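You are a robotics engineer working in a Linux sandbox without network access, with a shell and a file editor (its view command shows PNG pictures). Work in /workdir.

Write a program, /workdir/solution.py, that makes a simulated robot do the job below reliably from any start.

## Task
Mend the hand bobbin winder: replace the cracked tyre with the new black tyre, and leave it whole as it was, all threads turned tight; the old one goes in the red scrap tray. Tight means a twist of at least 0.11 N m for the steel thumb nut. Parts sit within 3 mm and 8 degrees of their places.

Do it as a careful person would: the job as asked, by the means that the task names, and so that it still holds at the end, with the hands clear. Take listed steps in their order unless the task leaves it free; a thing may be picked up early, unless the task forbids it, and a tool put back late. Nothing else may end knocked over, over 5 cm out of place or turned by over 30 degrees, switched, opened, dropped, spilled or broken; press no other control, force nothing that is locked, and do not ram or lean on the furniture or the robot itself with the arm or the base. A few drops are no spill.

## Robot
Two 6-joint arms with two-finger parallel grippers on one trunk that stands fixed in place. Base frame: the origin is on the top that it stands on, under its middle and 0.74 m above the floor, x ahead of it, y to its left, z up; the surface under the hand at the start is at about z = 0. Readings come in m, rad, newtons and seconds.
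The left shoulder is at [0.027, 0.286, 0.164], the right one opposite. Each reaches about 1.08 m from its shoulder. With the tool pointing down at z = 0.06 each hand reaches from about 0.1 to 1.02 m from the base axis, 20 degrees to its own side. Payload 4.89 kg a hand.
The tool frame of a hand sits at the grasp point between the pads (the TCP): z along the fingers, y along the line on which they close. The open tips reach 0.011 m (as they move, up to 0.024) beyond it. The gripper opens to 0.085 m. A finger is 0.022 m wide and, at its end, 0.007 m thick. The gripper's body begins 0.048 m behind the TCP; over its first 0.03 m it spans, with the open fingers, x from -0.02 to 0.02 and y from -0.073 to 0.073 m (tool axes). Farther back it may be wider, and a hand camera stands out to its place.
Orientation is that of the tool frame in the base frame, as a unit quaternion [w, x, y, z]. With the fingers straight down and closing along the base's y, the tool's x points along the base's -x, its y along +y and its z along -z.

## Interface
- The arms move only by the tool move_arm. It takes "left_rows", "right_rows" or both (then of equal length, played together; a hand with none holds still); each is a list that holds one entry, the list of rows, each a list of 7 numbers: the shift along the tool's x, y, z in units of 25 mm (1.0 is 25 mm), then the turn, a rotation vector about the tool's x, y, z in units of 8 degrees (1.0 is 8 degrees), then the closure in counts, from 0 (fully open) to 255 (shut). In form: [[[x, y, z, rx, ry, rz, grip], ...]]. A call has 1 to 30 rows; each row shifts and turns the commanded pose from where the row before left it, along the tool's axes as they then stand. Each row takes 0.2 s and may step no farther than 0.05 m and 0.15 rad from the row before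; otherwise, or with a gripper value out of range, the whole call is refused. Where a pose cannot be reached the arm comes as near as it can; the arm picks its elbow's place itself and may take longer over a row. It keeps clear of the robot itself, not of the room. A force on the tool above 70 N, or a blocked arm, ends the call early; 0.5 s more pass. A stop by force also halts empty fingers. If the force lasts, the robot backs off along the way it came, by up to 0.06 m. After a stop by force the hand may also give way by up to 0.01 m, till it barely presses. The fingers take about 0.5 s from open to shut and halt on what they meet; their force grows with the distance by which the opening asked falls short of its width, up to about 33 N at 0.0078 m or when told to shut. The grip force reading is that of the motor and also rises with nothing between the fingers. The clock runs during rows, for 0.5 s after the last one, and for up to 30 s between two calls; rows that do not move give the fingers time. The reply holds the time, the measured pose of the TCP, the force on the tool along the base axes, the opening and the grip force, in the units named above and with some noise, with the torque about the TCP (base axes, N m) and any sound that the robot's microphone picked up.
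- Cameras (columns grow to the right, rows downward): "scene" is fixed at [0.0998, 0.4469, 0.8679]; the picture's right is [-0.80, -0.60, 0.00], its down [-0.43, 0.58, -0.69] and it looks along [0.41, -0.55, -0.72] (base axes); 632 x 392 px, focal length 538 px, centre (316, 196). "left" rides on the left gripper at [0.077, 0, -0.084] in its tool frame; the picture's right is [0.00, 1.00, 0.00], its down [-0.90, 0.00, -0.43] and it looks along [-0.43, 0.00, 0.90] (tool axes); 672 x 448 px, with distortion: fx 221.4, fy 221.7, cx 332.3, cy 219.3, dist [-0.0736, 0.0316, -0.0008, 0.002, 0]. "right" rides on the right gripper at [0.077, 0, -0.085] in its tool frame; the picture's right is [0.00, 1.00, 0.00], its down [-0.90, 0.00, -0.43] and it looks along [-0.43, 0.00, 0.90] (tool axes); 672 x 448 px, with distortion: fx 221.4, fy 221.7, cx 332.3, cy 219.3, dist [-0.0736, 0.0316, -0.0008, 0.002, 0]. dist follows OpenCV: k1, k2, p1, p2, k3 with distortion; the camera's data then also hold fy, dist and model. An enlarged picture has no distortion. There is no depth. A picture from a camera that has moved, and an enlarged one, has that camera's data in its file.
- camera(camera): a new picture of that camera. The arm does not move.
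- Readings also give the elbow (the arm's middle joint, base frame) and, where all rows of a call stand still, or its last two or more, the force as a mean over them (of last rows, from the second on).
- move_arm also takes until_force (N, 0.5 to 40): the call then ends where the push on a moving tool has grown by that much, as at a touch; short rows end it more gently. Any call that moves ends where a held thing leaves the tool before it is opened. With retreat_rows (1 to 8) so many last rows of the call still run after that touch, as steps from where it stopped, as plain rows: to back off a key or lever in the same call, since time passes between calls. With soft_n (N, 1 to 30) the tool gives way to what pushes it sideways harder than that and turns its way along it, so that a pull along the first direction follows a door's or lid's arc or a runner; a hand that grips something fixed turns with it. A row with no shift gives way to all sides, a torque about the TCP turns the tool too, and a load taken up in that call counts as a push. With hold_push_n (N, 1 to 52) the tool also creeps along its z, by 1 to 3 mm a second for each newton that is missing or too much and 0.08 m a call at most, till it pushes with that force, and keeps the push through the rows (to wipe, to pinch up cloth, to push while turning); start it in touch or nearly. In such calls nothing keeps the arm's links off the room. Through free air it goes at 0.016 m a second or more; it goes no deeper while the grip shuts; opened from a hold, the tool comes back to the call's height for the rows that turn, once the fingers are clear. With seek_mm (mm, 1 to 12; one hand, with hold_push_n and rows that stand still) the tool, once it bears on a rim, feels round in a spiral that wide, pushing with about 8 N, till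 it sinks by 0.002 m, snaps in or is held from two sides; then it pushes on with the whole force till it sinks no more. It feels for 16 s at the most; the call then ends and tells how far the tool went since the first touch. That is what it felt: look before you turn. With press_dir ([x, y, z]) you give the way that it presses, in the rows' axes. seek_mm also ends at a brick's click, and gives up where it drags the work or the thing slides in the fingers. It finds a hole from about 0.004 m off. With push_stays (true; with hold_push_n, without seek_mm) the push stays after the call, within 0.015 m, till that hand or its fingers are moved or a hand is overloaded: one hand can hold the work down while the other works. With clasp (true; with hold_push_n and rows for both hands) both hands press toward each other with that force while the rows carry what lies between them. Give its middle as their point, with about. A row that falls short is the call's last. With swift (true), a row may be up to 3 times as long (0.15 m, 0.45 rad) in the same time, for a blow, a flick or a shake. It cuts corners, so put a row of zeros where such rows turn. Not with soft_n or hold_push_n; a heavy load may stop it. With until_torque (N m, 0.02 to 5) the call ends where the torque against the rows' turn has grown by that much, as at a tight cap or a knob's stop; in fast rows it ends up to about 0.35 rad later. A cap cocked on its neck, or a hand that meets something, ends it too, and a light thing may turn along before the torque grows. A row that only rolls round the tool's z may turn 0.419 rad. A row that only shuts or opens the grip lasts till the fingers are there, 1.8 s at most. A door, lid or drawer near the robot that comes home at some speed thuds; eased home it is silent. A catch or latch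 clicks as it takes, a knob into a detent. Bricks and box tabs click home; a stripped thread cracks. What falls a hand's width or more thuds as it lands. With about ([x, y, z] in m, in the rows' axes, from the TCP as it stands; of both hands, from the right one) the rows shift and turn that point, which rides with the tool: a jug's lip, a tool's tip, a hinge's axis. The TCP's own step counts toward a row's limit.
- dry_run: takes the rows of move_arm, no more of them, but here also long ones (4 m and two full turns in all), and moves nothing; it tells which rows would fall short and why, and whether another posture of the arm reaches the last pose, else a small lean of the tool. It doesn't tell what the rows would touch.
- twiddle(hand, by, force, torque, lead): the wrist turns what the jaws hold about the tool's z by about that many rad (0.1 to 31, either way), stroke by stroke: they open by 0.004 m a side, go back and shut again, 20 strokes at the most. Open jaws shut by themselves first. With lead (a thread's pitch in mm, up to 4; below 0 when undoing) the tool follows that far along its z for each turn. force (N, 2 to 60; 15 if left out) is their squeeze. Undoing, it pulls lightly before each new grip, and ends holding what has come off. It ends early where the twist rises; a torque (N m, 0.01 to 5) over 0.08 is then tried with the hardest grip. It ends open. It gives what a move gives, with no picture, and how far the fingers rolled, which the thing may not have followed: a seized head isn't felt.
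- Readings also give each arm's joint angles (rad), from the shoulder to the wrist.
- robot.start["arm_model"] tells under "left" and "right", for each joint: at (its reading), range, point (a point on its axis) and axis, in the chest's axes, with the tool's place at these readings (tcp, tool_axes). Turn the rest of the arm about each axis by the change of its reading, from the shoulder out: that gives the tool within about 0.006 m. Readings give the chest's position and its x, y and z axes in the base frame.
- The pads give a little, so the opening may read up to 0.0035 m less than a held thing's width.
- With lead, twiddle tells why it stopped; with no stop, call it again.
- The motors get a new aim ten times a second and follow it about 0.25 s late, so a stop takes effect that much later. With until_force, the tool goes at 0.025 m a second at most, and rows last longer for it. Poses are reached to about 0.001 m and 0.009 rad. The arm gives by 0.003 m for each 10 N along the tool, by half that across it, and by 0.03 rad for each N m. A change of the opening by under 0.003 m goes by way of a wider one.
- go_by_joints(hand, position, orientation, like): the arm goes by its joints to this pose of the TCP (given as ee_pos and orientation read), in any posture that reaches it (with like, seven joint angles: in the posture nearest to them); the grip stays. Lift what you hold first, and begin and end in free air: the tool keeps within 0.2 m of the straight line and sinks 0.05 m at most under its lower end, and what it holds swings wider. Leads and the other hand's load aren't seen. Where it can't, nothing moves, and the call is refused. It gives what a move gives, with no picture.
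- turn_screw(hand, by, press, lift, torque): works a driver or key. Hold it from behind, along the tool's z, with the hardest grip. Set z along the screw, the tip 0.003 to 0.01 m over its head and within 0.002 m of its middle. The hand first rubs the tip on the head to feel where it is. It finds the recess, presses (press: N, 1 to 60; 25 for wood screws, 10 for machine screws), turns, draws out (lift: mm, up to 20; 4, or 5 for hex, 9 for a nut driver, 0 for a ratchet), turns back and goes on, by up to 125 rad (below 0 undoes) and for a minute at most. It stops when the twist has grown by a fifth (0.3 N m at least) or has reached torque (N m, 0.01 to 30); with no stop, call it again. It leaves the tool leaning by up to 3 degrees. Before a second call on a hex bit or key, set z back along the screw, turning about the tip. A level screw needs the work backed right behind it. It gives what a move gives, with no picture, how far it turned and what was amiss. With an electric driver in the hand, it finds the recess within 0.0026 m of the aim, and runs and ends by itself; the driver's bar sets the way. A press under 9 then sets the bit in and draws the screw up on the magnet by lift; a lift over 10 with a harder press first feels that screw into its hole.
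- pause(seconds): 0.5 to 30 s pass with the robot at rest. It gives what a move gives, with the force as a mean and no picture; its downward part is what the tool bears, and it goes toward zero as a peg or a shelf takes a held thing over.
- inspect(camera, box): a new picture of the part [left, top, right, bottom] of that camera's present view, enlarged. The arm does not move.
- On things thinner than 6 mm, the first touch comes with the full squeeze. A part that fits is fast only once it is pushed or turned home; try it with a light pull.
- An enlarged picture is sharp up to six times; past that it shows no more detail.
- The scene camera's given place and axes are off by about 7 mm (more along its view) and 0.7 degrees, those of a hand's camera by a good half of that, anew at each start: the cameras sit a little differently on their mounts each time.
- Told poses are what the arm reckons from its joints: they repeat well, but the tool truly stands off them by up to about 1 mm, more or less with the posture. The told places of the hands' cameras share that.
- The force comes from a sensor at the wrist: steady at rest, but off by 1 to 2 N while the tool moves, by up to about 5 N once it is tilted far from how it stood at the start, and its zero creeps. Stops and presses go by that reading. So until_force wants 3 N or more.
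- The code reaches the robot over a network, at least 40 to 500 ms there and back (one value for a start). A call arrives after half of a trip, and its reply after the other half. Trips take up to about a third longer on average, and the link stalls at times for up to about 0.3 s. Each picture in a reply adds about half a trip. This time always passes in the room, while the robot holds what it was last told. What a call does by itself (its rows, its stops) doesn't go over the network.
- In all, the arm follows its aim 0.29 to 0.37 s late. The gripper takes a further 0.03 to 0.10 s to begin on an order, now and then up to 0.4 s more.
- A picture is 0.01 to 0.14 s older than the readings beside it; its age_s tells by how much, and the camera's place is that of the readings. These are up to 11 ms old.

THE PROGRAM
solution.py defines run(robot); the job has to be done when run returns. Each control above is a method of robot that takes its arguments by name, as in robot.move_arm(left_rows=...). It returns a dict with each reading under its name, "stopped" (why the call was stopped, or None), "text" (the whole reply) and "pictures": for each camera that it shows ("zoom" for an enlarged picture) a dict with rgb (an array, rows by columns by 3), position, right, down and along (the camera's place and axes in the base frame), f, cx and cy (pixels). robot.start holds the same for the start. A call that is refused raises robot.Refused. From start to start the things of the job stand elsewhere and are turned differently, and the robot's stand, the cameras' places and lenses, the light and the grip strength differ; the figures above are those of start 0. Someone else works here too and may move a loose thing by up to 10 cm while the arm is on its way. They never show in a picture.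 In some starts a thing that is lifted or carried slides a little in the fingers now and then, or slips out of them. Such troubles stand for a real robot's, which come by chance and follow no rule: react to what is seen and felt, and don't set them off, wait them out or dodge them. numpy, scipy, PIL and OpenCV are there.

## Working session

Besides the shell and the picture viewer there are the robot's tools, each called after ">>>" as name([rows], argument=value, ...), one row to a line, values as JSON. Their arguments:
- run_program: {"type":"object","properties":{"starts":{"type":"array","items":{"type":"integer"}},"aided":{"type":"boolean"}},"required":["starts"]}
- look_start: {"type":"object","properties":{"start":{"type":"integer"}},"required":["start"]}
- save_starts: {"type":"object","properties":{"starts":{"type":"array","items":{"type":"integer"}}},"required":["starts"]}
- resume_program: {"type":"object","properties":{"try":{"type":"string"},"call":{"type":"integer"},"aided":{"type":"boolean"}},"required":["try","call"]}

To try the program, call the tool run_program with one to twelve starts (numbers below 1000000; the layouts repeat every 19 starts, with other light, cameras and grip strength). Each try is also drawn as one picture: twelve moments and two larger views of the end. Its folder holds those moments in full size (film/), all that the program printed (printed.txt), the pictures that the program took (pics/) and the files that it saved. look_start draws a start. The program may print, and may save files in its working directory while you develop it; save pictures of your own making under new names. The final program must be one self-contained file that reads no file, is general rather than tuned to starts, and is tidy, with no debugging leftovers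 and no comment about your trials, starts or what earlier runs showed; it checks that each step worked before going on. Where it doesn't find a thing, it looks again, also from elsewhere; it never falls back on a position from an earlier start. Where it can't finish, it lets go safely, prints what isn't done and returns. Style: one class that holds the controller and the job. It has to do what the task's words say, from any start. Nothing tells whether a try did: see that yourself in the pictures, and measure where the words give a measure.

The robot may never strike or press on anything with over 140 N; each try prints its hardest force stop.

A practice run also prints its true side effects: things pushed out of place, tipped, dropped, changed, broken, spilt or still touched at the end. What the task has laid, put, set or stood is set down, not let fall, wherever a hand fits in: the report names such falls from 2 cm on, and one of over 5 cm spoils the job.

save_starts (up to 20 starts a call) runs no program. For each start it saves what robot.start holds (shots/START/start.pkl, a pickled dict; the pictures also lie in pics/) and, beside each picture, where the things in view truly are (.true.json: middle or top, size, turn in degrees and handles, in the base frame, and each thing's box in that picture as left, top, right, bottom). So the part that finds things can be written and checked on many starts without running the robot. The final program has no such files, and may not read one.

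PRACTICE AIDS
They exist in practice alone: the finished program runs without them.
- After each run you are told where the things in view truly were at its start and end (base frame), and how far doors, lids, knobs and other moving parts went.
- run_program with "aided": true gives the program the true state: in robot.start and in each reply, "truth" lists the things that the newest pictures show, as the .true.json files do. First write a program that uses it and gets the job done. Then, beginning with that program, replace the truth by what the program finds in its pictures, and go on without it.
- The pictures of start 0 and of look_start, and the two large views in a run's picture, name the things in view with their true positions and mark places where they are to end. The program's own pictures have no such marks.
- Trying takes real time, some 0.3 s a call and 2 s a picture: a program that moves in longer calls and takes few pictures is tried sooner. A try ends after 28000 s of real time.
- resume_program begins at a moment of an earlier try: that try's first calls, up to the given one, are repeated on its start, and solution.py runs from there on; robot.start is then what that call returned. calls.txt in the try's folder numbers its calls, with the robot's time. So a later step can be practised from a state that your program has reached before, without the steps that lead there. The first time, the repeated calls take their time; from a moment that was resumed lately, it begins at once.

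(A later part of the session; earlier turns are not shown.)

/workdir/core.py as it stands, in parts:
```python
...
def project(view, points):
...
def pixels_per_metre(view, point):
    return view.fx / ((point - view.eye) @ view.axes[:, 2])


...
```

>>> run_program(starts=[0,1,2,3,4,5,6,8,11,12], aided=true)

```text
start 0: the program ran to its end; ended at 583 s after 251 calls; force stops 0; side effects: none; picture: runs/015_start0/film.png
truly, at the start (base frame, m): drive wheel middle [0.373, 0.03, 0.054], turned -90.0 degrees; black tyre middle [0.356, -0.264, 0.014], turned -54.0 degrees; brass flange middle [0.373, -0.036, 0.05], turned -90.0 degrees; teal bobbin middle [0.373, -0.036, 0.059], turned -90.0 degrees; axle cap middle [0.373, 0.03, 0.058], turned -90.0 degrees; steel thumb nut middle [0.373, -0.036, 0.073], turned -90.0 degrees; cracked tyre middle [0.373, -0.037, 0.04], turned -90.0 degrees; scrap top [0.393, 0.24, 0.013], turned -90.0 degrees; hand winder leaflet middle [0.641, 0.0, 0.133], turned -90.0 degrees; red scrap tray middle [0.393, 0.24, 0.02], turned -90.0 degrees; pink baby t-shirt middle [0.427, -0.497, 0.033], its own corners (two of the hem, then the upper outer ends) [[0.461, -0.473, 0.007], [0.477, -0.539, 0.002], [0.463, -0.559, 0.001], [0.359, -0.442, 0.001]], the middle of its top edge [0.447, -0.535, 0.041], 21% lying open; hand winder base middle [0.373, 0.0, 0.043], turned -90.0 degrees; cream project board middle [0.373, 0.0, 0.005], turned -90.0 degrees
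truly, at the end (base frame, m): drive wheel middle [0.373, 0.03, 0.054], turned -90.0 degrees; winder pulley middle [0.372, -0.037, 0.038], turned -90.0 degrees; black tyre middle [0.375, -0.041, 0.07], turned 26.0 degrees; brass flange middle [0.379, -0.007, 0.05], turned -127.0 degrees; teal bobbin middle [0.28, -0.179, 0.018], turned -106.0 degrees; axle cap middle [0.373, 0.029, 0.058], turned -90.0 degrees; steel thumb nut middle [0.287, -0.075, 0.016], turned -127.0 degrees; cracked tyre middle [0.374, -0.008, 0.06], turned -93.0 degrees; scrap top [0.393, 0.24, 0.013], turned -90.0 degrees; hand winder base middle [0.373, -0.001, 0.043], turned -90.0 degrees; hand winder leaflet middle [0.641, 0.0, 0.133], turned -90.0 degrees; cream project board middle [0.373, 0.0, 0.005], turned -90.0 degrees; red scrap tray middle [0.393, 0.24, 0.02], turned -90.0 degrees
Traceback (most recent call last):
  File "solution.py", line 1020, in run
    if onsp: raise RuntimeError('cocked')
             ^^^^^^^^^^^^^^^^^^^^^^^^^^^^
RuntimeError: cocked

start 1: the program ran to its end; ended at 762 s after 367 calls; force stops 0; side effects: none; picture: runs/015_start1/film.png
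truly, at the start (base frame, m): drive wheel middle [0.323, 0.08, 0.054], turned -90.0 degrees; black tyre middle [0.238, -0.21, 0.014], turned 125.0 degrees; brass flange middle [0.323, 0.014, 0.05], turned -90.0 degrees; teal bobbin middle [0.323, 0.014, 0.059], turned -90.0 degrees; axle cap middle [0.323, 0.08, 0.058], turned -90.0 degrees; steel thumb nut middle [0.323, 0.014, 0.073], turned -90.0 degrees; cracked tyre middle [0.323, 0.013, 0.04], turned -90.0 degrees; scrap top [0.343, 0.29, 0.013], turned -90.0 degrees; hand winder leaflet middle [0.591, 0.05, 0.133], turned -90.0 degrees; yellow baby t-shirt middle [0.376, 0.554, 0.032], its own corners (two of the hem, then the upper outer ends) [[0.429, 0.588, 0.002], [0.393, 0.563, 0.002], [0.301, 0.603, 0.006], [0.422, 0.464, 0.001]], the middle of its top edge [0.3, 0.506, 0.008], 24% lying open; hand winder base middle [0.323, 0.05, 0.043], turned -90.0 degrees; cream project board middle [0.323, 0.05, 0.005], turned -90.0 degrees; red scrap tray middle [0.343, 0.29, 0.02], turned -90.0 degrees; pink baby t-shirt middle [0.377, -0.447, 0.033], its own corners (two of the hem, then the upper outer ends) [[0.411, -0.423, 0.007], [0.427, -0.489, 0.002], [0.413, -0.509, 0.001], [0.309, -0.392, 0.001]], the middle of its top edge [0.397, -0.485, 0.041], 21% lying open
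truly, at the end (base frame, m): drive wheel middle [0.323, 0.08, 0.054], turned -90.0 degrees; winder pulley middle [0.322, 0.013, 0.038], turned -89.0 degrees; black tyre middle [0.308, -0.023, 0.036], turned -136.0 degrees; brass flange middle [0.326, -0.041, 0.031], turned 61.0 degrees; teal bobbin middle [0.316, -0.104, 0.018], turned -105.0 degrees; axle cap middle [0.323, 0.08, 0.058], turned -90.0 degrees; steel thumb nut middle [0.332, -0.059, 0.021], turned 172.0 degrees; cracked tyre middle [0.358, 0.1, 0.052], turned -54.0 degrees; scrap top [0.343, 0.29, 0.013], turned -90.0 degrees; hand winder base middle [0.323, 0.05, 0.043], turned -90.0 degrees; hand winder leaflet middle [0.591, 0.05, 0.133], turned -90.0 degrees; cream project board middle [0.323, 0.05, 0.005], turned -90.0 degrees; red scrap tray middle [0.343, 0.29, 0.02], turned -90.0 degrees

start 2: the program ran to its end; ended at 862 s after 415 calls; force stops 0; side effects: none; picture: runs/015_start2/film.png
truly, at the start (base frame, m): drive wheel middle [0.323, 0.13, 0.054], turned -90.0 degrees; black tyre middle [0.277, -0.038, 0.014], turned -34.0 degrees; brass flange middle [0.323, 0.064, 0.05], turned -90.0 degrees; teal bobbin middle [0.323, 0.064, 0.059], turned -90.0 degrees; axle cap middle [0.323, 0.13, 0.058], turned -90.0 degrees; steel thumb nut middle [0.323, 0.064, 0.073], turned -90.0 degrees; cracked tyre middle [0.323, 0.063, 0.04], turned -90.0 degrees; scrap top [0.343, 0.34, 0.013], turned -90.0 degrees; hand winder leaflet middle [0.591, 0.1, 0.133], turned -90.0 degrees; hand winder base middle [0.323, 0.1, 0.043], turned -90.0 degrees; cream project board middle [0.323, 0.1, 0.005], turned -90.0 degrees; yellow baby t-shirt middle [0.376, 0.604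, 0.032], its own corners (two of the hem, then the upper outer ends) [[0.429, 0.638, 0.002], [0.393, 0.613, 0.002], [0.301, 0.653, 0.006], [0.422, 0.514, 0.001]], the middle of its top edge [0.3, 0.556, 0.008], 24% lying open; red scrap tray middle [0.343, 0.34, 0.02], turned -90.0 degrees
truly, at the end (base frame, m): drive wheel middle [0.323, 0.129, 0.054], turned -90.0 degrees; winder pulley middle [0.322, 0.062, 0.038], turned -92.0 degrees; black tyre middle [0.334, 0.025, 0.039], turned 53.0 degrees; brass flange middle [0.327, 0.036, 0.031], turned -130.0 degrees; teal bobbin middle [0.06, -0.015, 0.009], turned -126.0 degrees; axle cap middle [0.323, 0.129, 0.058], turned -90.0 degrees; steel thumb nut middle [0.306, 0.097, 0.055], turned 168.0 degrees; cracked tyre middle [0.326, 0.087, 0.06], turned -96.0 degrees; scrap top [0.343, 0.34, 0.013], turned -90.0 degrees; hand winder base middle [0.322, 0.099, 0.043], turned -90.0 degrees; hand winder leaflet middle [0.591, 0.1, 0.133], turned -90.0 degrees; cream project board middle [0.323, 0.1, 0.005], turned -90.0 degrees; red scrap tray middle [0.343, 0.34, 0.02], turned -90.0 degrees

start 3: the program ran to its end; ended at 743 s after 381 calls; force stops 0; side effects: bw old tyre was dropped, not set down; picture: runs/015_start3/film.png
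truly, at the start (base frame, m): drive wheel middle [0.373, -0.07, 0.054], turned -90.0 degrees; black tyre middle [0.27, -0.102, 0.014], turned 64.0 degrees; brass flange middle [0.373, -0.136, 0.05], turned -90.0 degrees; teal bobbin middle [0.373, -0.136, 0.059], turned -90.0 degrees; axle cap middle [0.373, -0.07, 0.058], turned -90.0 degrees; steel thumb nut middle [0.373, -0.136, 0.073], turned -90.0 degrees; cracked tyre middle [0.373, -0.136, 0.04], turned -90.0 degrees; scrap top [0.393, 0.14, 0.013], turned -90.0 degrees; pink baby t-shirt middle [0.427, -0.596, 0.033], its own corners (two of the hem, then the upper outer ends) [[0.462, -0.573, 0.007], [0.478, -0.638, 0.002], [0.463, -0.659, 0.001], [0.359, -0.542, 0.001]], the middle of its top edge [0.447, -0.634, 0.041], 21% lying open; red scrap tray middle [0.393, 0.14, 0.02], turned -90.0 degrees; hand winder leaflet middle [0.641, -0.1, 0.133], turned -90.0 degrees; hand winder base middle [0.373, -0.1, 0.043], turned -90.0 degrees; yellow baby t-shirt middle [0.426, 0.405, 0.032], its own corners (two of the hem, then the upper outer ends) [[0.478, 0.438, 0.002], [0.443, 0.413, 0.002], [0.35, 0.453, 0.006], [0.471, 0.314, 0.001]], the middle of its top edge [0.35, 0.356, 0.008], 24% lying open; cream project board middle [0.373, -0.1, 0.005], turned -90.0 degrees
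truly, at the end (base frame, m): drive wheel middle [0.372, -0.071, 0.054], turned -91.0 degrees; winder pulley middle [0.371, -0.137, 0.038], turned -90.0 degrees; black tyre middle [0.359, -0.092, 0.052], turned 91.0 degrees; brass flange middle [0.391, -0.205, 0.022], turned 23.0 degrees; teal bobbin middle [0.395, -0.084, 0.052], turned 90.0 degrees; axle cap middle [0.372, -0.071, 0.058], turned -91.0 degrees; steel thumb nut middle [0.455, -0.15, 0.016], turned 115.0 degrees; cracked tyre middle [0.39, 0.107, 0.018], turned -88.0 degrees; scrap top [0.393, 0.14, 0.013], turned -90.0 degrees; hand winder base middle [0.372, -0.101, 0.043], turned -91.0 degrees; hand winder leaflet middle [0.641, -0.1, 0.133], turned -90.0 degrees; cream project board middle [0.373, -0.1, 0.005], turned -90.0 degrees; red scrap tray middle [0.393, 0.14, 0.02], turned -90.0 degrees
cracked tyre not fetched

start 4: the program ran to its end; ended at 645 s after 277 calls; force stops 0; side effects: none; picture: runs/015_start4/film.png
truly, at the start (base frame, m): drive wheel middle [0.323, -0.02, 0.054], turned -90.0 degrees; black tyre middle [0.365, -0.3, 0.014], turned 158.0 degrees; brass flange middle [0.323, -0.086, 0.05], turned -90.0 degrees; teal bobbin middle [0.323, -0.086, 0.059], turned -90.0 degrees; axle cap middle [0.323, -0.02, 0.058], turned -90.0 degrees; steel thumb nut middle [0.323, -0.086, 0.073], turned -90.0 degrees; cracked tyre middle [0.323, -0.087, 0.04], turned -90.0 degrees; scrap top [0.343, 0.19, 0.013], turned -90.0 degrees; hand winder leaflet middle [0.594, -0.052, 0.133], turned -90.0 degrees; red scrap tray middle [0.343, 0.19, 0.02], turned -90.0 degrees; pink baby t-shirt middle [0.377, -0.547, 0.033], its own corners (two of the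 hem, then the upper outer ends) [[0.411, -0.523, 0.007], [0.427, -0.589, 0.002], [0.413, -0.609, 0.001], [0.309, -0.492, 0.001]], the middle of its top edge [0.397, -0.585, 0.041], 21% lying open
truly, at the end (base frame, m): drive wheel middle [0.323, -0.021, 0.054], turned -91.0 degrees; winder pulley middle [0.322, -0.087, 0.038], turned -90.0 degrees; black tyre middle [0.265, -0.15, 0.024], turned -179.0 degrees; brass flange middle [0.322, -0.056, 0.05], turned 112.0 degrees; teal bobbin middle [0.409, -0.332, 0.018], turned 94.0 degrees; axle cap middle [0.323, -0.021, 0.058], turned -90.0 degrees; steel thumb nut middle [0.249, -0.086, 0.016], turned -44.0 degrees; cracked tyre middle [0.356, -0.007, 0.051], turned -45.0 degrees; scrap top [0.343, 0.19, 0.013], turned -90.0 degrees; hand winder base middle [0.322, -0.051, 0.043], turned -90.0 degrees; hand winder leaflet middle [0.594, -0.052, 0.133], turned -90.0 degrees; cream project board middle [0.323, -0.05, 0.005], turned -90.0 degrees; red scrap tray middle [0.343, 0.19, 0.02], turned -90.0 degrees

start 5: the program ran to its end; ended at 619 s after 272 calls; force stops 0; side effects: none; picture: runs/015_start5/film.png
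truly, at the start (base frame, m): drive wheel middle [0.223, 0.03, 0.054], turned -90.0 degrees; black tyre middle [0.246, -0.126, 0.014], turned -88.0 degrees; brass flange middle [0.223, -0.036, 0.05], turned -90.0 degrees; teal bobbin middle [0.223, -0.036, 0.059], turned -90.0 degrees; axle cap middle [0.223, 0.03, 0.058], turned -90.0 degrees; steel thumb nut middle [0.223, -0.036, 0.073], turned -90.0 degrees; cracked tyre middle [0.223, -0.037, 0.04], turned -90.0 degrees; scrap top [0.243, 0.24, 0.013], turned -90.0 degrees; hand winder leaflet middle [0.491, 0.0, 0.133], turned -90.0 degrees; red scrap tray middle [0.243, 0.24, 0.02], turned -90.0 degrees; pink baby t-shirt middle [0.277, -0.497, 0.033], its own corners (two of the hem, then the upper outer ends) [[0.311, -0.473, 0.007], [0.327, -0.539, 0.002], [0.313, -0.559, 0.001], [0.209, -0.442, 0.001]], the middle of its top edge [0.297, -0.535, 0.041], 21% lying open; hand winder base middle [0.223, 0.0, 0.043], turned -90.0 degrees
truly, at the end (base frame, m): drive wheel middle [0.223, 0.03, 0.054], turned -90.0 degrees; winder pulley middle [0.223, -0.037, 0.038], turned -90.0 degrees; black tyre middle [0.224, -0.039, 0.046], turned -91.0 degrees; brass flange middle [0.221, -0.005, 0.05], turned -88.0 degrees; teal bobbin middle [0.182, -0.029, 0.036], turned -75.0 degrees; axle cap middle [0.223, 0.029, 0.058], turned -90.0 degrees; steel thumb nut middle [0.254, -0.078, 0.034], turned -168.0 degrees; cracked tyre middle [0.226, -0.003, 0.059], turned 124.0 degrees; scrap top [0.243, 0.24, 0.013], turned -90.0 degrees; hand winder leaflet middle [0.491, 0.0, 0.133], turned -90.0 degrees; hand winder base middle [0.223, -0.001, 0.043], turned -90.0 degrees; cream project board middle [0.223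, 0.0, 0.005], turned -90.0 degrees; red scrap tray middle [0.243, 0.24, 0.02], turned -90.0 degrees
Traceback (most recent call last):
  File "solution.py", line 1020, in run
    if onsp: raise RuntimeError('cocked')
             ^^^^^^^^^^^^^^^^^^^^^^^^^^^^
RuntimeError: cocked

start 6: the program ran to its end; ended at 622 s after 275 calls; force stops 0; side effects: none; picture: runs/015_start6/film.png
truly, at the start (base frame, m): drive wheel middle [0.273, 0.03, 0.054], turned -90.0 degrees; black tyre middle [0.221, -0.2, 0.014], turned -56.0 degrees; brass flange middle [0.273, -0.036, 0.05], turned -90.0 degrees; teal bobbin middle [0.273, -0.036, 0.059], turned -90.0 degrees; axle cap middle [0.273, 0.03, 0.058], turned -90.0 degrees; steel thumb nut middle [0.273, -0.036, 0.073], turned -90.0 degrees; cracked tyre middle [0.273, -0.037, 0.04], turned -90.0 degrees; scrap top [0.293, 0.24, 0.013], turned -90.0 degrees; hand winder leaflet middle [0.541, 0.0, 0.133], turned -90.0 degrees; red scrap tray middle [0.293, 0.24, 0.02], turned -90.0 degrees; yellow baby t-shirt middle [0.326, 0.504, 0.032], its own corners (two of the hem, then the upper outer ends) [[0.379, 0.538, 0.002], [0.343, 0.513, 0.002], [0.251, 0.553, 0.006], [0.372, 0.414, 0.001]], the middle of its top edge [0.25, 0.456, 0.008], 24% lying open; pink baby t-shirt middle [0.327, -0.497, 0.033], its own corners (two of the hem, then the upper outer ends) [[0.361, -0.473, 0.007], [0.377, -0.539, 0.002], [0.363, -0.559, 0.001], [0.259, -0.442, 0.001]], the middle of its top edge [0.347, -0.535, 0.041], 21% lying open; hand winder base middle [0.273, 0.0, 0.043], turned -90.0 degrees; cream project board middle [0.273, 0.0, 0.005], turned -90.0 degrees
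truly, at the end (base frame, m): drive wheel middle [0.272, 0.029, 0.054], turned -91.0 degrees; winder pulley middle [0.272, -0.037, 0.038], turned -90.0 degrees; black tyre middle [0.269, -0.038, 0.059], turned -49.0 degrees; brass flange middle [0.262, -0.003, 0.05], turned -106.0 degrees; teal bobbin middle [0.243, -0.11, 0.018], turned -11.0 degrees; axle cap middle [0.272, 0.029, 0.058], turned -91.0 degrees; steel thumb nut middle [0.292, -0.064, 0.034], turned 138.0 degrees; cracked tyre middle [0.276, -0.011, 0.057], turned -91.0 degrees; scrap top [0.293, 0.24, 0.013], turned -90.0 degrees; hand winder base middle [0.272, -0.001, 0.043], turned -91.0 degrees; hand winder leaflet middle [0.541, 0.0, 0.133], turned -90.0 degrees; cream project board middle [0.273, 0.0, 0.005], turned -90.0 degrees; red scrap tray middle [0.293, 0.24, 0.02], turned -90.0 degrees
Traceback (most recent call last):
  File "solution.py", line 1020, in run
    if onsp: raise RuntimeError('cocked')
             ^^^^^^^^^^^^^^^^^^^^^^^^^^^^
RuntimeError: cocked

start 8: the program ran to its end; ended at 479 s after 179 calls; force stops 0; side effects: none; picture: runs/015_start8/film.png
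truly, at the start (base frame, m): drive wheel middle [0.323, 0.03, 0.054], turned -90.0 degrees; black tyre middle [0.22, -0.129, 0.014], turned -164.0 degrees; brass flange middle [0.323, -0.036, 0.05], turned -90.0 degrees; teal bobbin middle [0.323, -0.036, 0.059], turned -90.0 degrees; axle cap middle [0.323, 0.03, 0.058], turned -90.0 degrees; steel thumb nut middle [0.323, -0.036, 0.073], turned -90.0 degrees; cracked tyre middle [0.323, -0.037, 0.04], turned -90.0 degrees; scrap top [0.343, 0.24, 0.013], turned -90.0 degrees; hand winder leaflet middle [0.599, -0.036, 0.133], turned -89.0 degrees; hand winder base middle [0.323, 0.0, 0.043], turned -90.0 degrees; pink baby t-shirt middle [0.377, -0.497, 0.033], its own corners (two of the hem, then the upper outer ends) [[0.411, -0.473, 0.007], [0.427, -0.539, 0.002], [0.413, -0.559, 0.001], [0.309, -0.442, 0.001]], the middle of its top edge [0.397, -0.535, 0.041], 21% lying open; red scrap tray middle [0.343, 0.24, 0.02], turned -90.0 degrees; cream project board middle [0.323, 0.0, 0.005], turned -90.0 degrees
truly, at the end (base frame, m): drive wheel middle [0.323, 0.03, 0.054], turned -90.0 degrees; winder pulley middle [0.322, -0.037, 0.038], turned -82.0 degrees; black tyre middle [0.059, -0.023, 0.016], turned 0.0 degrees; brass flange middle [0.348, -0.018, 0.039], turned 22.0 degrees; teal bobbin middle [0.286, -0.069, 0.036], turned 3.0 degrees; axle cap middle [0.323, 0.029, 0.058], turned -90.0 degrees; steel thumb nut middle [0.32, -0.06, 0.039], turned -6.0 degrees; cracked tyre middle [0.324, -0.022, 0.063], turned -72.0 degrees; scrap top [0.343, 0.24, 0.013], turned -90.0 degrees; hand winder base middle [0.322, -0.001, 0.043], turned -90.0 degrees; cream project board middle [0.323, 0.0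, 0.005], turned -90.0 degrees; hand winder leaflet middle [0.599, -0.036, 0.133], turned -89.0 degrees; red scrap tray middle [0.343, 0.24, 0.02], turned -90.0 degrees

start 11: the program ran to its end; ended at 523 s after 229 calls; force stops 0; side effects: bw bobbin is still touched; picture: runs/015_start11/film.png
truly, at the start (base frame, m): drive wheel middle [0.373, -0.07, 0.054], turned -90.0 degrees; black tyre middle [0.47, -0.047, 0.014], turned 136.0 degrees; brass flange middle [0.373, -0.136, 0.05], turned -90.0 degrees; teal bobbin middle [0.373, -0.136, 0.059], turned -90.0 degrees; axle cap middle [0.373, -0.07, 0.058], turned -90.0 degrees; steel thumb nut middle [0.373, -0.136, 0.073], turned -90.0 degrees; cracked tyre middle [0.373, -0.137, 0.04], turned -90.0 degrees; scrap top [0.393, 0.14, 0.013], turned -90.0 degrees; hand winder leaflet middle [0.646, -0.037, 0.133], turned -89.0 degrees; red scrap tray middle [0.393, 0.14, 0.02], turned -90.0 degrees; hand winder base middle [0.373, -0.1, 0.043], turned -90.0 degrees; cream project board middle [0.373, -0.1, 0.005], turned -90.0 degrees; yellow baby t-shirt middle [0.426, 0.404, 0.032], its own corners (two of the hem, then the upper outer ends) [[0.479, 0.438, 0.002], [0.443, 0.413, 0.002], [0.351, 0.453, 0.006], [0.472, 0.314, 0.001]], the middle of its top edge [0.35, 0.356, 0.008], 24% lying open; pink baby t-shirt middle [0.427, -0.597, 0.033], its own corners (two of the hem, then the upper outer ends) [[0.461, -0.573, 0.007], [0.477, -0.639, 0.002], [0.463, -0.659, 0.001], [0.359, -0.542, 0.001]], the middle of its top edge [0.447, -0.635, 0.041], 21% lying open
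truly, at the end (base frame, m): drive wheel middle [0.372, -0.071, 0.054], turned -91.0 degrees; winder pulley middle [0.372, -0.137, 0.038], turned -91.0 degrees; black tyre middle [0.47, -0.047, 0.014], turned 136.0 degrees; brass flange middle [0.378, -0.118, 0.051], turned -118.0 degrees; teal bobbin middle [0.397, -0.14, 0.036], turned -65.0 degrees; axle cap middle [0.372, -0.071, 0.058], turned -91.0 degrees; steel thumb nut middle [0.39, -0.164, 0.039], turned -158.0 degrees; cracked tyre middle [0.372, -0.137, 0.04], turned -91.0 degrees; scrap top [0.393, 0.14, 0.013], turned -90.0 degrees; hand winder base middle [0.372, -0.101, 0.043], turned -91.0 degrees; cream project board middle [0.373, -0.1, 0.005], turned -90.0 degrees; red scrap tray middle [0.393, 0.14, 0.02], turned -90.0 degrees; hand winder leaflet middle [0.646, -0.037, 0.133], turned -89.0 degrees
cracked tyre not fetched
ution.py", line 1027, in run
    if part in J.stack or J.held: J.lay_aside(part)
                                  ~~~~~~~~~~~^^^^^^
  File "solution.py", line 795, in lay_aside
    raise RuntimeError(f"the {part.name} could not be laid aside")
RuntimeError: the cracked tyre could not be laid aside

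start 12: the program ran to its end; ended at 964 s after 464 calls; force stops 0; side effects: bw nut is still touched; picture: runs/015_start12/film.png
truly, at the start (base frame, m): drive wheel middle [0.323, 0.03, 0.054], turned -90.0 degrees; black tyre middle [0.204, -0.187, 0.014], turned 160.0 degrees; brass flange middle [0.323, -0.036, 0.05], turned -90.0 degrees; teal bobbin middle [0.323, -0.036, 0.059], turned -90.0 degrees; axle cap middle [0.323, 0.03, 0.058], turned -90.0 degrees; steel thumb nut middle [0.323, -0.036, 0.073], turned -90.0 degrees; cracked tyre middle [0.323, -0.037, 0.04], turned -90.0 degrees; scrap top [0.343, 0.24, 0.013], turned -90.0 degrees; hand winder leaflet middle [0.591, 0.0, 0.133], turned -90.0 degrees; red scrap tray middle [0.343, 0.24, 0.02], turned -90.0 degrees; yellow baby t-shirt middle [0.376, 0.504, 0.032], its own corners (two of the hem, then the upper outer ends) [[0.429, 0.538, 0.002], [0.393, 0.513, 0.002], [0.301, 0.553, 0.006], [0.422, 0.414, 0.001]], the middle of its top edge [0.3, 0.456, 0.008], 24% lying open; pink baby t-shirt middle [0.377, -0.497, 0.033], its own corners (two of the hem, then the upper outer ends) [[0.411, -0.473, 0.007], [0.427, -0.539, 0.002], [0.413, -0.559, 0.001], [0.309, -0.442, 0.001]], the middle of its top edge [0.397, -0.535, 0.041], 21% lying open; hand winder base middle [0.323, 0.0, 0.043], turned -90.0 degrees
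truly, at the end (base frame, m): drive wheel middle [0.323, 0.03, 0.054], turned -90.0 degrees; winder pulley middle [0.323, -0.037, 0.038], turned -105.0 degrees; black tyre middle [0.204, -0.187, 0.014], turned 160.0 degrees; brass flange middle [0.268, -0.065, 0.031], turned -149.0 degrees; teal bobbin middle [0.422, -0.003, 0.018], turned -113.0 degrees; axle cap middle [0.323, 0.03, 0.058], turned -90.0 degrees; steel thumb nut middle [0.303, -0.055, 0.034], turned -74.0 degrees; cracked tyre middle [0.323, -0.036, 0.04], turned -109.0 degrees; scrap top [0.343, 0.24, 0.013], turned -90.0 degrees; hand winder base middle [0.323, 0.0, 0.043], turned -90.0 degrees; cream project board middle [0.323, 0.0, 0.005], turned -90.0 degrees; hand winder leaflet middle [0.591, 0.0, 0.133], turned -90.0 degrees; red scrap tray middle [0.343, 0.24, 0.02], turned -90.0 degrees
cracked tyre not fetched
ution.py", line 1027, in run
    if part in J.stack or J.held: J.lay_aside(part)
                                  ~~~~~~~~~~~^^^^^^
  File "solution.py", line 795, in lay_aside
    raise RuntimeError(f"the {part.name} could not be laid aside")
RuntimeError: the cracked tyre could not be laid aside
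```

```bash
cd /workdir; grep -h DROP runs/015_start*/log.txt | sed -E 's/^[0-9]+s DROP //; s/thumb //; s/cracked /old/; s/new /new/' > drops.txt; python3 - <<'E'
import re,collections
rows=[]
for l in open('/workdir/drops.txt'):
    g=re.match(r'(\w+) (\[.*?\]) (\S+) (\[.*?\]) (\S+) (\[.*?\]) (\w+) ?(\w*)',l)
    name,off,v,rel,tilt,ft,kind,on=g.groups()
    rows.append((name,eval(off),float(v),eval(rel),float(tilt),eval(ft.replace(' ',',')),kind,on))
c=collections.Counter((r[0],r[6]) for r in rows); print(sorted(c.items()))
for r in sorted(rows,key=lambda r:r[0]):
    if r[6]=='ODD' or r[3][2]>0.02: print(r[0],'from',[round(x*1000) for x in r[1]],r[2],'->',[round(x*1000) for x in r[3]],'tilt',int(r[4]),[round(x*1000) for x in r[5]],r[6],r[7])
E
```

```text
[(('bobbin', 'ODD'), 10), (('bobbin', 'flat'), 19), (('flange', 'ODD'), 5), (('flange', 'flat'), 34), (('newtyre', 'ODD'), 8), (('newtyre', 'flat'), 10), (('nut', 'ODD'), 10), (('nut', 'flat'), 16), (('oldtyre', 'ODD'), 6), (('oldtyre', 'flat'), 6)]
bobbin from [0, -24] 0.01 -> [-79, -91, 18] tilt 90 [5, 32] ODD 
bobbin from [-16, -12] -0.025 -> [-36, -30, 33] tilt 0 [27, 39] flat 
bobbin from [13, -73] -0.01 -> [-6, -118, 18] tilt 90 [5, 32] ODD 
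bobbin from [4, -17] -0.0 -> [26, -2, 36] tilt 90 [23, 50] ODD 
bobbin from [-3, -12] 0.01 -> [0, 1, 59] tilt 0 [54, 65] flat onspindle
bobbin from [0, -19] -0.0 -> [99, 34, 18] tilt 90 [5, 32] ODD 
bobbin from [0, -11] 0.0 -> [2, -27, 33] tilt 180 [27, 39] flat 
bobbin from [0, -1] -0.025 -> [12, -27, 33] tilt 180 [27, 39] flat 
bobbin from [-62, -41] 0.0 -> [-262, -78, 9] tilt 90 [-4, 23] ODD 
bobbin from [2, -15] 0.01 -> [-1, 1, 59] tilt 0 [54, 65] flat onspindle
bobbin from [-24, -46] -0.0 -> [-25, -45, 33] tilt 0 [27, 39] flat 
bobbin from [-56, -37] 0.025 -> [-37, -24, 33] tilt 0 [27, 39] flat 
bobbin from [-8, -7] 0.01 -> [23, 54, 52] tilt 90 [39, 66] ODD 
bobbin from [1, -12] 0.0 -> [87, -245, 18] tilt 90 [5, 32] ODD 
bobbin from [-26, -19] 0.025 -> [-39, 7, 36] tilt 90 [23, 50] ODD 
bobbin from [4, -25] -0.0 -> [-28, -73, 18] tilt 90 [5, 32] ODD 
bobbin from [-1, -3] -0.01 -> [-38, -31, 36] tilt 90 [23, 50] ODD 
flange from [-2, -4] 0.01 -> [9, 20, 51] tilt 0 [47, 55] flat 
flange from [-2, -13] -0.025 -> [-5, -31, 31] tilt 0 [27, 35] flat 
flange from [-1, -6] 0.0 -> [-11, -52, 31] tilt 0 [27, 35] flat 
flange from [6, -20] -0.025 -> [15, -41, 31] tilt 0 [27, 35] flat 
flange from [-8, -10] 0.0 -> [-20, -26, 31] tilt 180 [27, 35] flat 
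flange from [4, -43] -0.01 -> [4, -55, 31] tilt 179 [27, 35] flat 
flange from [-17, -16] -0.0 -> [-51, -22, 31] tilt 0 [27, 35] flat 
flange from [-6, -11] 0.025 -> [7, 20, 51] tilt 0 [47, 55] flat 
flange from [2, -22] -0.025 -> [4, -42, 31] tilt 0 [27, 35] flat 
flange from [2, -8] -0.025 -> [8, -26, 31] tilt 0 [27, 35] flat 
flange from [2, -9] 0.025 -> [3, -32, 31] tilt 0 [27, 35] flat 
flange from [-42, -22] -0.01 -> [-55, -28, 31] tilt 0 [27, 35] flat 
flange from [8, -16] -0.0 -> [21, -47, 31] tilt 180 [27, 35] flat 
flange from [30, -45] 0.01 -> [26, -39, 31] tilt 180 [27, 35] flat 
flange from [6, -12] -0.0 -> [15, -34, 31] tilt 0 [27, 35] flat 
flange from [0, -2] -0.025 -> [5, -28, 31] tilt 0 [27, 35] flat 
flange from [-2, -1] 0.01 -> [44, 7, 31] tilt 0 [27, 35] flat 
flange from [0, -9] -0.0 -> [10, -52, 31] tilt 0 [27, 35] flat 
flange from [10, -46] -0.025 -> [20, -67, 22] tilt 58 [5, 39] ODD 
flange from [-4, -27] -0.01 -> [-6, -36, 31] tilt 0 [27, 35] flat 
flange from [3, -21] 0.025 -> [0, 31, 50] tilt 166 [42, 58] ODD 
flange from [1, -10] 0.025 -> [-2, 31, 50] tilt 13 [43, 57] ODD 
flange from [-17, -17] -0.025 -> [-39, -37, 31] tilt 180 [27, 35] flat 
flange from [-8, -17] -0.01 -> [-15, -30, 31] tilt 180 [27, 35] flat 
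flange from [2, -8] 0.01 -> [-9, 34, 50] tilt 12 [43, 56] ODD 
flange from [-13, -18] 0.025 -> [14, 20, 51] tilt 170 [45, 57] ODD 
newtyre from [4, -6] 0.0 -> [3, -5, 70] tilt 109 [49, 92] ODD onspindle
newtyre from [-22, -30] -0.0 -> [-22, -31, 32] tilt 0 [27, 37] flat 
newtyre from [-4, -13] -0.0 -> [-14, -37, 36] tilt 163 [27, 46] ODD 
newtyre from [-14, -55] -0.0 -> [-15, -54, 32] tilt 180 [27, 37] flat 
newtyre from [2, -5] -0.025 -> [12, -38, 39] tilt 153 [25, 53] ODD 
newtyre from [0, -1] 0.01 -> [-12, 47, 52] tilt 16 [41, 63] ODD 
newtyre from [-71, -79] 0.025 -> [-57, -64, 24] tilt 133 [4, 44] ODD 
newtyre from [5, -13] 0.01 -> [1, -3, 46] tilt 28 [32, 61] ODD onspindle
newtyre from [-2, -2] 0.0 -> [-1, -1, 59] tilt 45 [40, 78] ODD onspindle
newtyre from [-10, -15] 0.0 -> [-270, 14, 16] tilt 92 [-5, 38] ODD 
nut from [-2, -9] -0.025 -> [-9, -43, 34] tilt 0 [27, 41] flat 
nut from [-8, -9] -0.025 -> [-86, -39, 16] tilt 180 [9, 23] ODD 
nut from [2, -13] -0.0 -> [11, -70, 19] tilt 42 [4, 34] ODD 
nut from [1, -12] -0.01 -> [4, -32, 39] tilt 90 [23, 55] ODD 
nut from [2, -23] -0.025 -> [4, -44, 34] tilt 0 [27, 41] flat 
nut from [-20, -28] -0.01 -> [-26, -35, 34] tilt 0 [27, 41] flat 
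nut from [2, -14] -0.025 -> [8, -45, 34] tilt 0 [27, 41] flat 
nut from [-5, -6] -0.025 -> [-24, -27, 34] tilt 0 [27, 41] flat 
nut from [-17, -20] -0.0 -> [-18, -18, 37] tilt 41 [21, 53] ODD 
nut from [9, -15] 0.025 -> [-12, 15, 57] tilt 39 [41, 73] ODD 
nut from [-4, -14] -0.025 -> [-10, -46, 34] tilt 0 [27, 41] flat 
nut from [-12, -11] 0.01 -> [82, -13, 16] tilt 180 [9, 23] ODD 
nut from [-2, -3] -0.025 -> [-17, -23, 34] tilt 0 [27, 41] flat 
nut from [-16, -22] 0.01 -> [-16, -22, 39] tilt 90 [23, 55] ODD 
nut from [4, -14] -0.025 -> [13, -48, 34] tilt 0 [27, 41] flat 
nut from [3, -5] -0.01 -> [31, -42, 34] tilt 180 [27, 41] ODD 
nut from [-4, -22] -0.025 -> [-10, -52, 34] tilt 0 [27, 41] flat 
nut from [2, -4] -0.0 -> [21, -28, 34] tilt 180 [27, 41] ODD 
nut from [-1, -11] -0.01 -> [-2, -23, 39] tilt 90 [26, 52] ODD 
oldtyre from [3, 38] 0.01 -> [2, 28, 60] tilt 16 [50, 70] ODD 
oldtyre from [3, 46] -0.025 -> [36, 86, 52] tilt 180 [47, 57] flat 
oldtyre from [0, 3] -0.025 -> [4, 24, 60] tilt 37 [44, 77] ODD 
oldtyre from [3, 46] -0.025 -> [34, 79, 51] tilt 167 [42, 61] ODD 
oldtyre from [0, 2] 0.025 -> [-2, -31, 32] tilt 0 [27, 37] flat 
oldtyre from [2, 29] -0.0 -> [3, 33, 59] tilt 167 [49, 68] ODD 
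oldtyre from [2, 27] -0.0 -> [6, 24, 57] tilt 21 [46, 69] ODD 
oldtyre from [0, 1] -0.01 -> [0, 16, 63] tilt 54 [44, 82] ODD 
```

```bash
cd /workdir; cat > odd.py <<'E'
import pickle,glob,numpy as np,cv2
from types import SimpleNamespace as NS
from PIL import Image
import core as C
PARTS={p.name:p for p in (C.NUT,C.BOBBIN,C.FLANGE,C.OLD_TYRE,C.NEW_TYRE)}
def load(pat='runs/015_start*/odd.pkl'):
    R=[]
    for f in sorted(glob.glob(pat)):
        for r in pickle.load(open(f,'rb')):
            r['run']=f.split('/')[1]; T=r['T']
            r['odd']=not(min(T['tilt'],180-T['tilt'])<4 and not (r['part']=='thumb nut' and T['tilt']>90)); R.append(r)
    return R
def view(d):
    return NS(colour=np.log(d['rgb'].astype(np.float32)+12),tensors={},eye=d['eye'],axes=d['axes'],fx=d['fx'],fy=d['fy'],cx=d['cx'],cy=d['cy'],dist=d['dist'],rgb=d['rgb'])
def crop(v,c,half=0.03,size=200,im=None,label=''):
    p=C.project(v,np.array(c)); s=half*C.pixels_per_metre(v,np.array(c))
    M=np.array([[-size/2/s,0,size/2+p[0]*size/2/s],[0,-size/2/s,size/2+p[1]*size/2/s]])
    t=cv2.warpAffine(v.rgb if im is None else im,M,(size,size),flags=cv2.INTER_LINEAR)
    cv2.putText(t,label,(2,12),0,0.42,(255,255,0),1); return t
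def sheet(tiles,cols,out='pics/m.png'):
    tiles=tiles+[tiles[0]*0]*(-len(tiles)%cols)
    Image.fromarray(np.vstack([np.hstack(tiles[i:i+cols]) for i in range(0,len(tiles),cols)])).save(out)
if __name__=='__main__':
    import sys
    R=load(); tiles=[]
    for i,r in enumerate(R):
        if r['odd'] and any(k in r['part'] for k in sys.argv[1:]):
            vs=[view(d) for d in r['views']]
            t=[crop(v,r['T']['centre'],label=f"{i} t{r['T']['tilt']}") for v in vs][:3]
            tiles+=t+[t[0]*0]*(3-len(t)) if t else []
    sheet(tiles,6); print(len(R))
E
python3 odd.py nut
```

```text
80
```

View /workdir/pics/m.png

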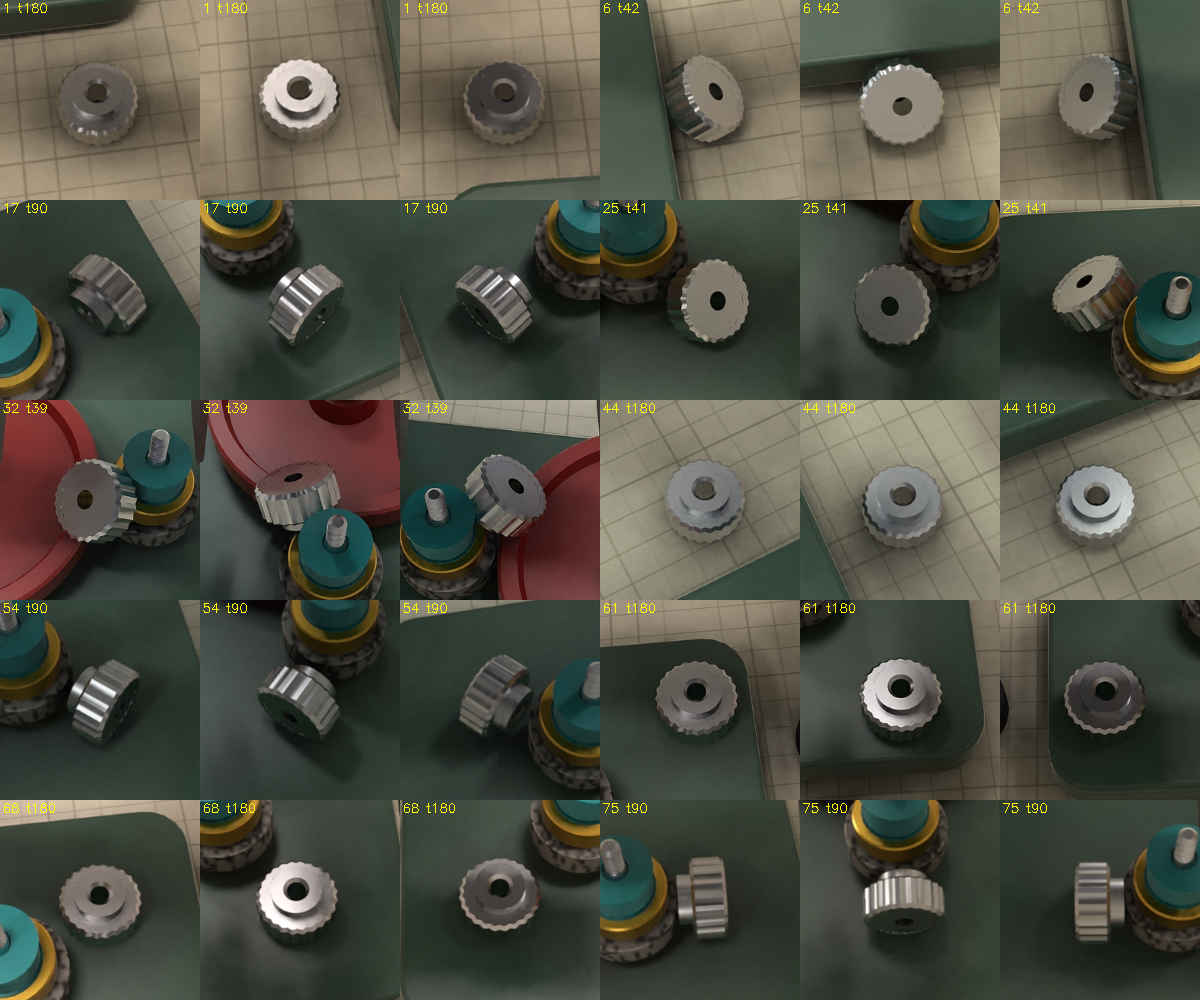

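```bash
cd /workdir; python3 - <<'E'
from odd import *
R=load(); tiles=[]
for i,r in enumerate(R):
    if r['odd'] and 'nut' not in r['part']:
        vs=[view(d) for d in r['views']]
        t=[crop(v,r['T']['centre'],0.032,160,label=f"{i} t{r['T']['tilt']}") for v in vs][:2]
        tiles+=t+[t[0]*0]*(2-len(t)) if t else []
sheet(tiles,8)
E
```

```text
(no output)
```

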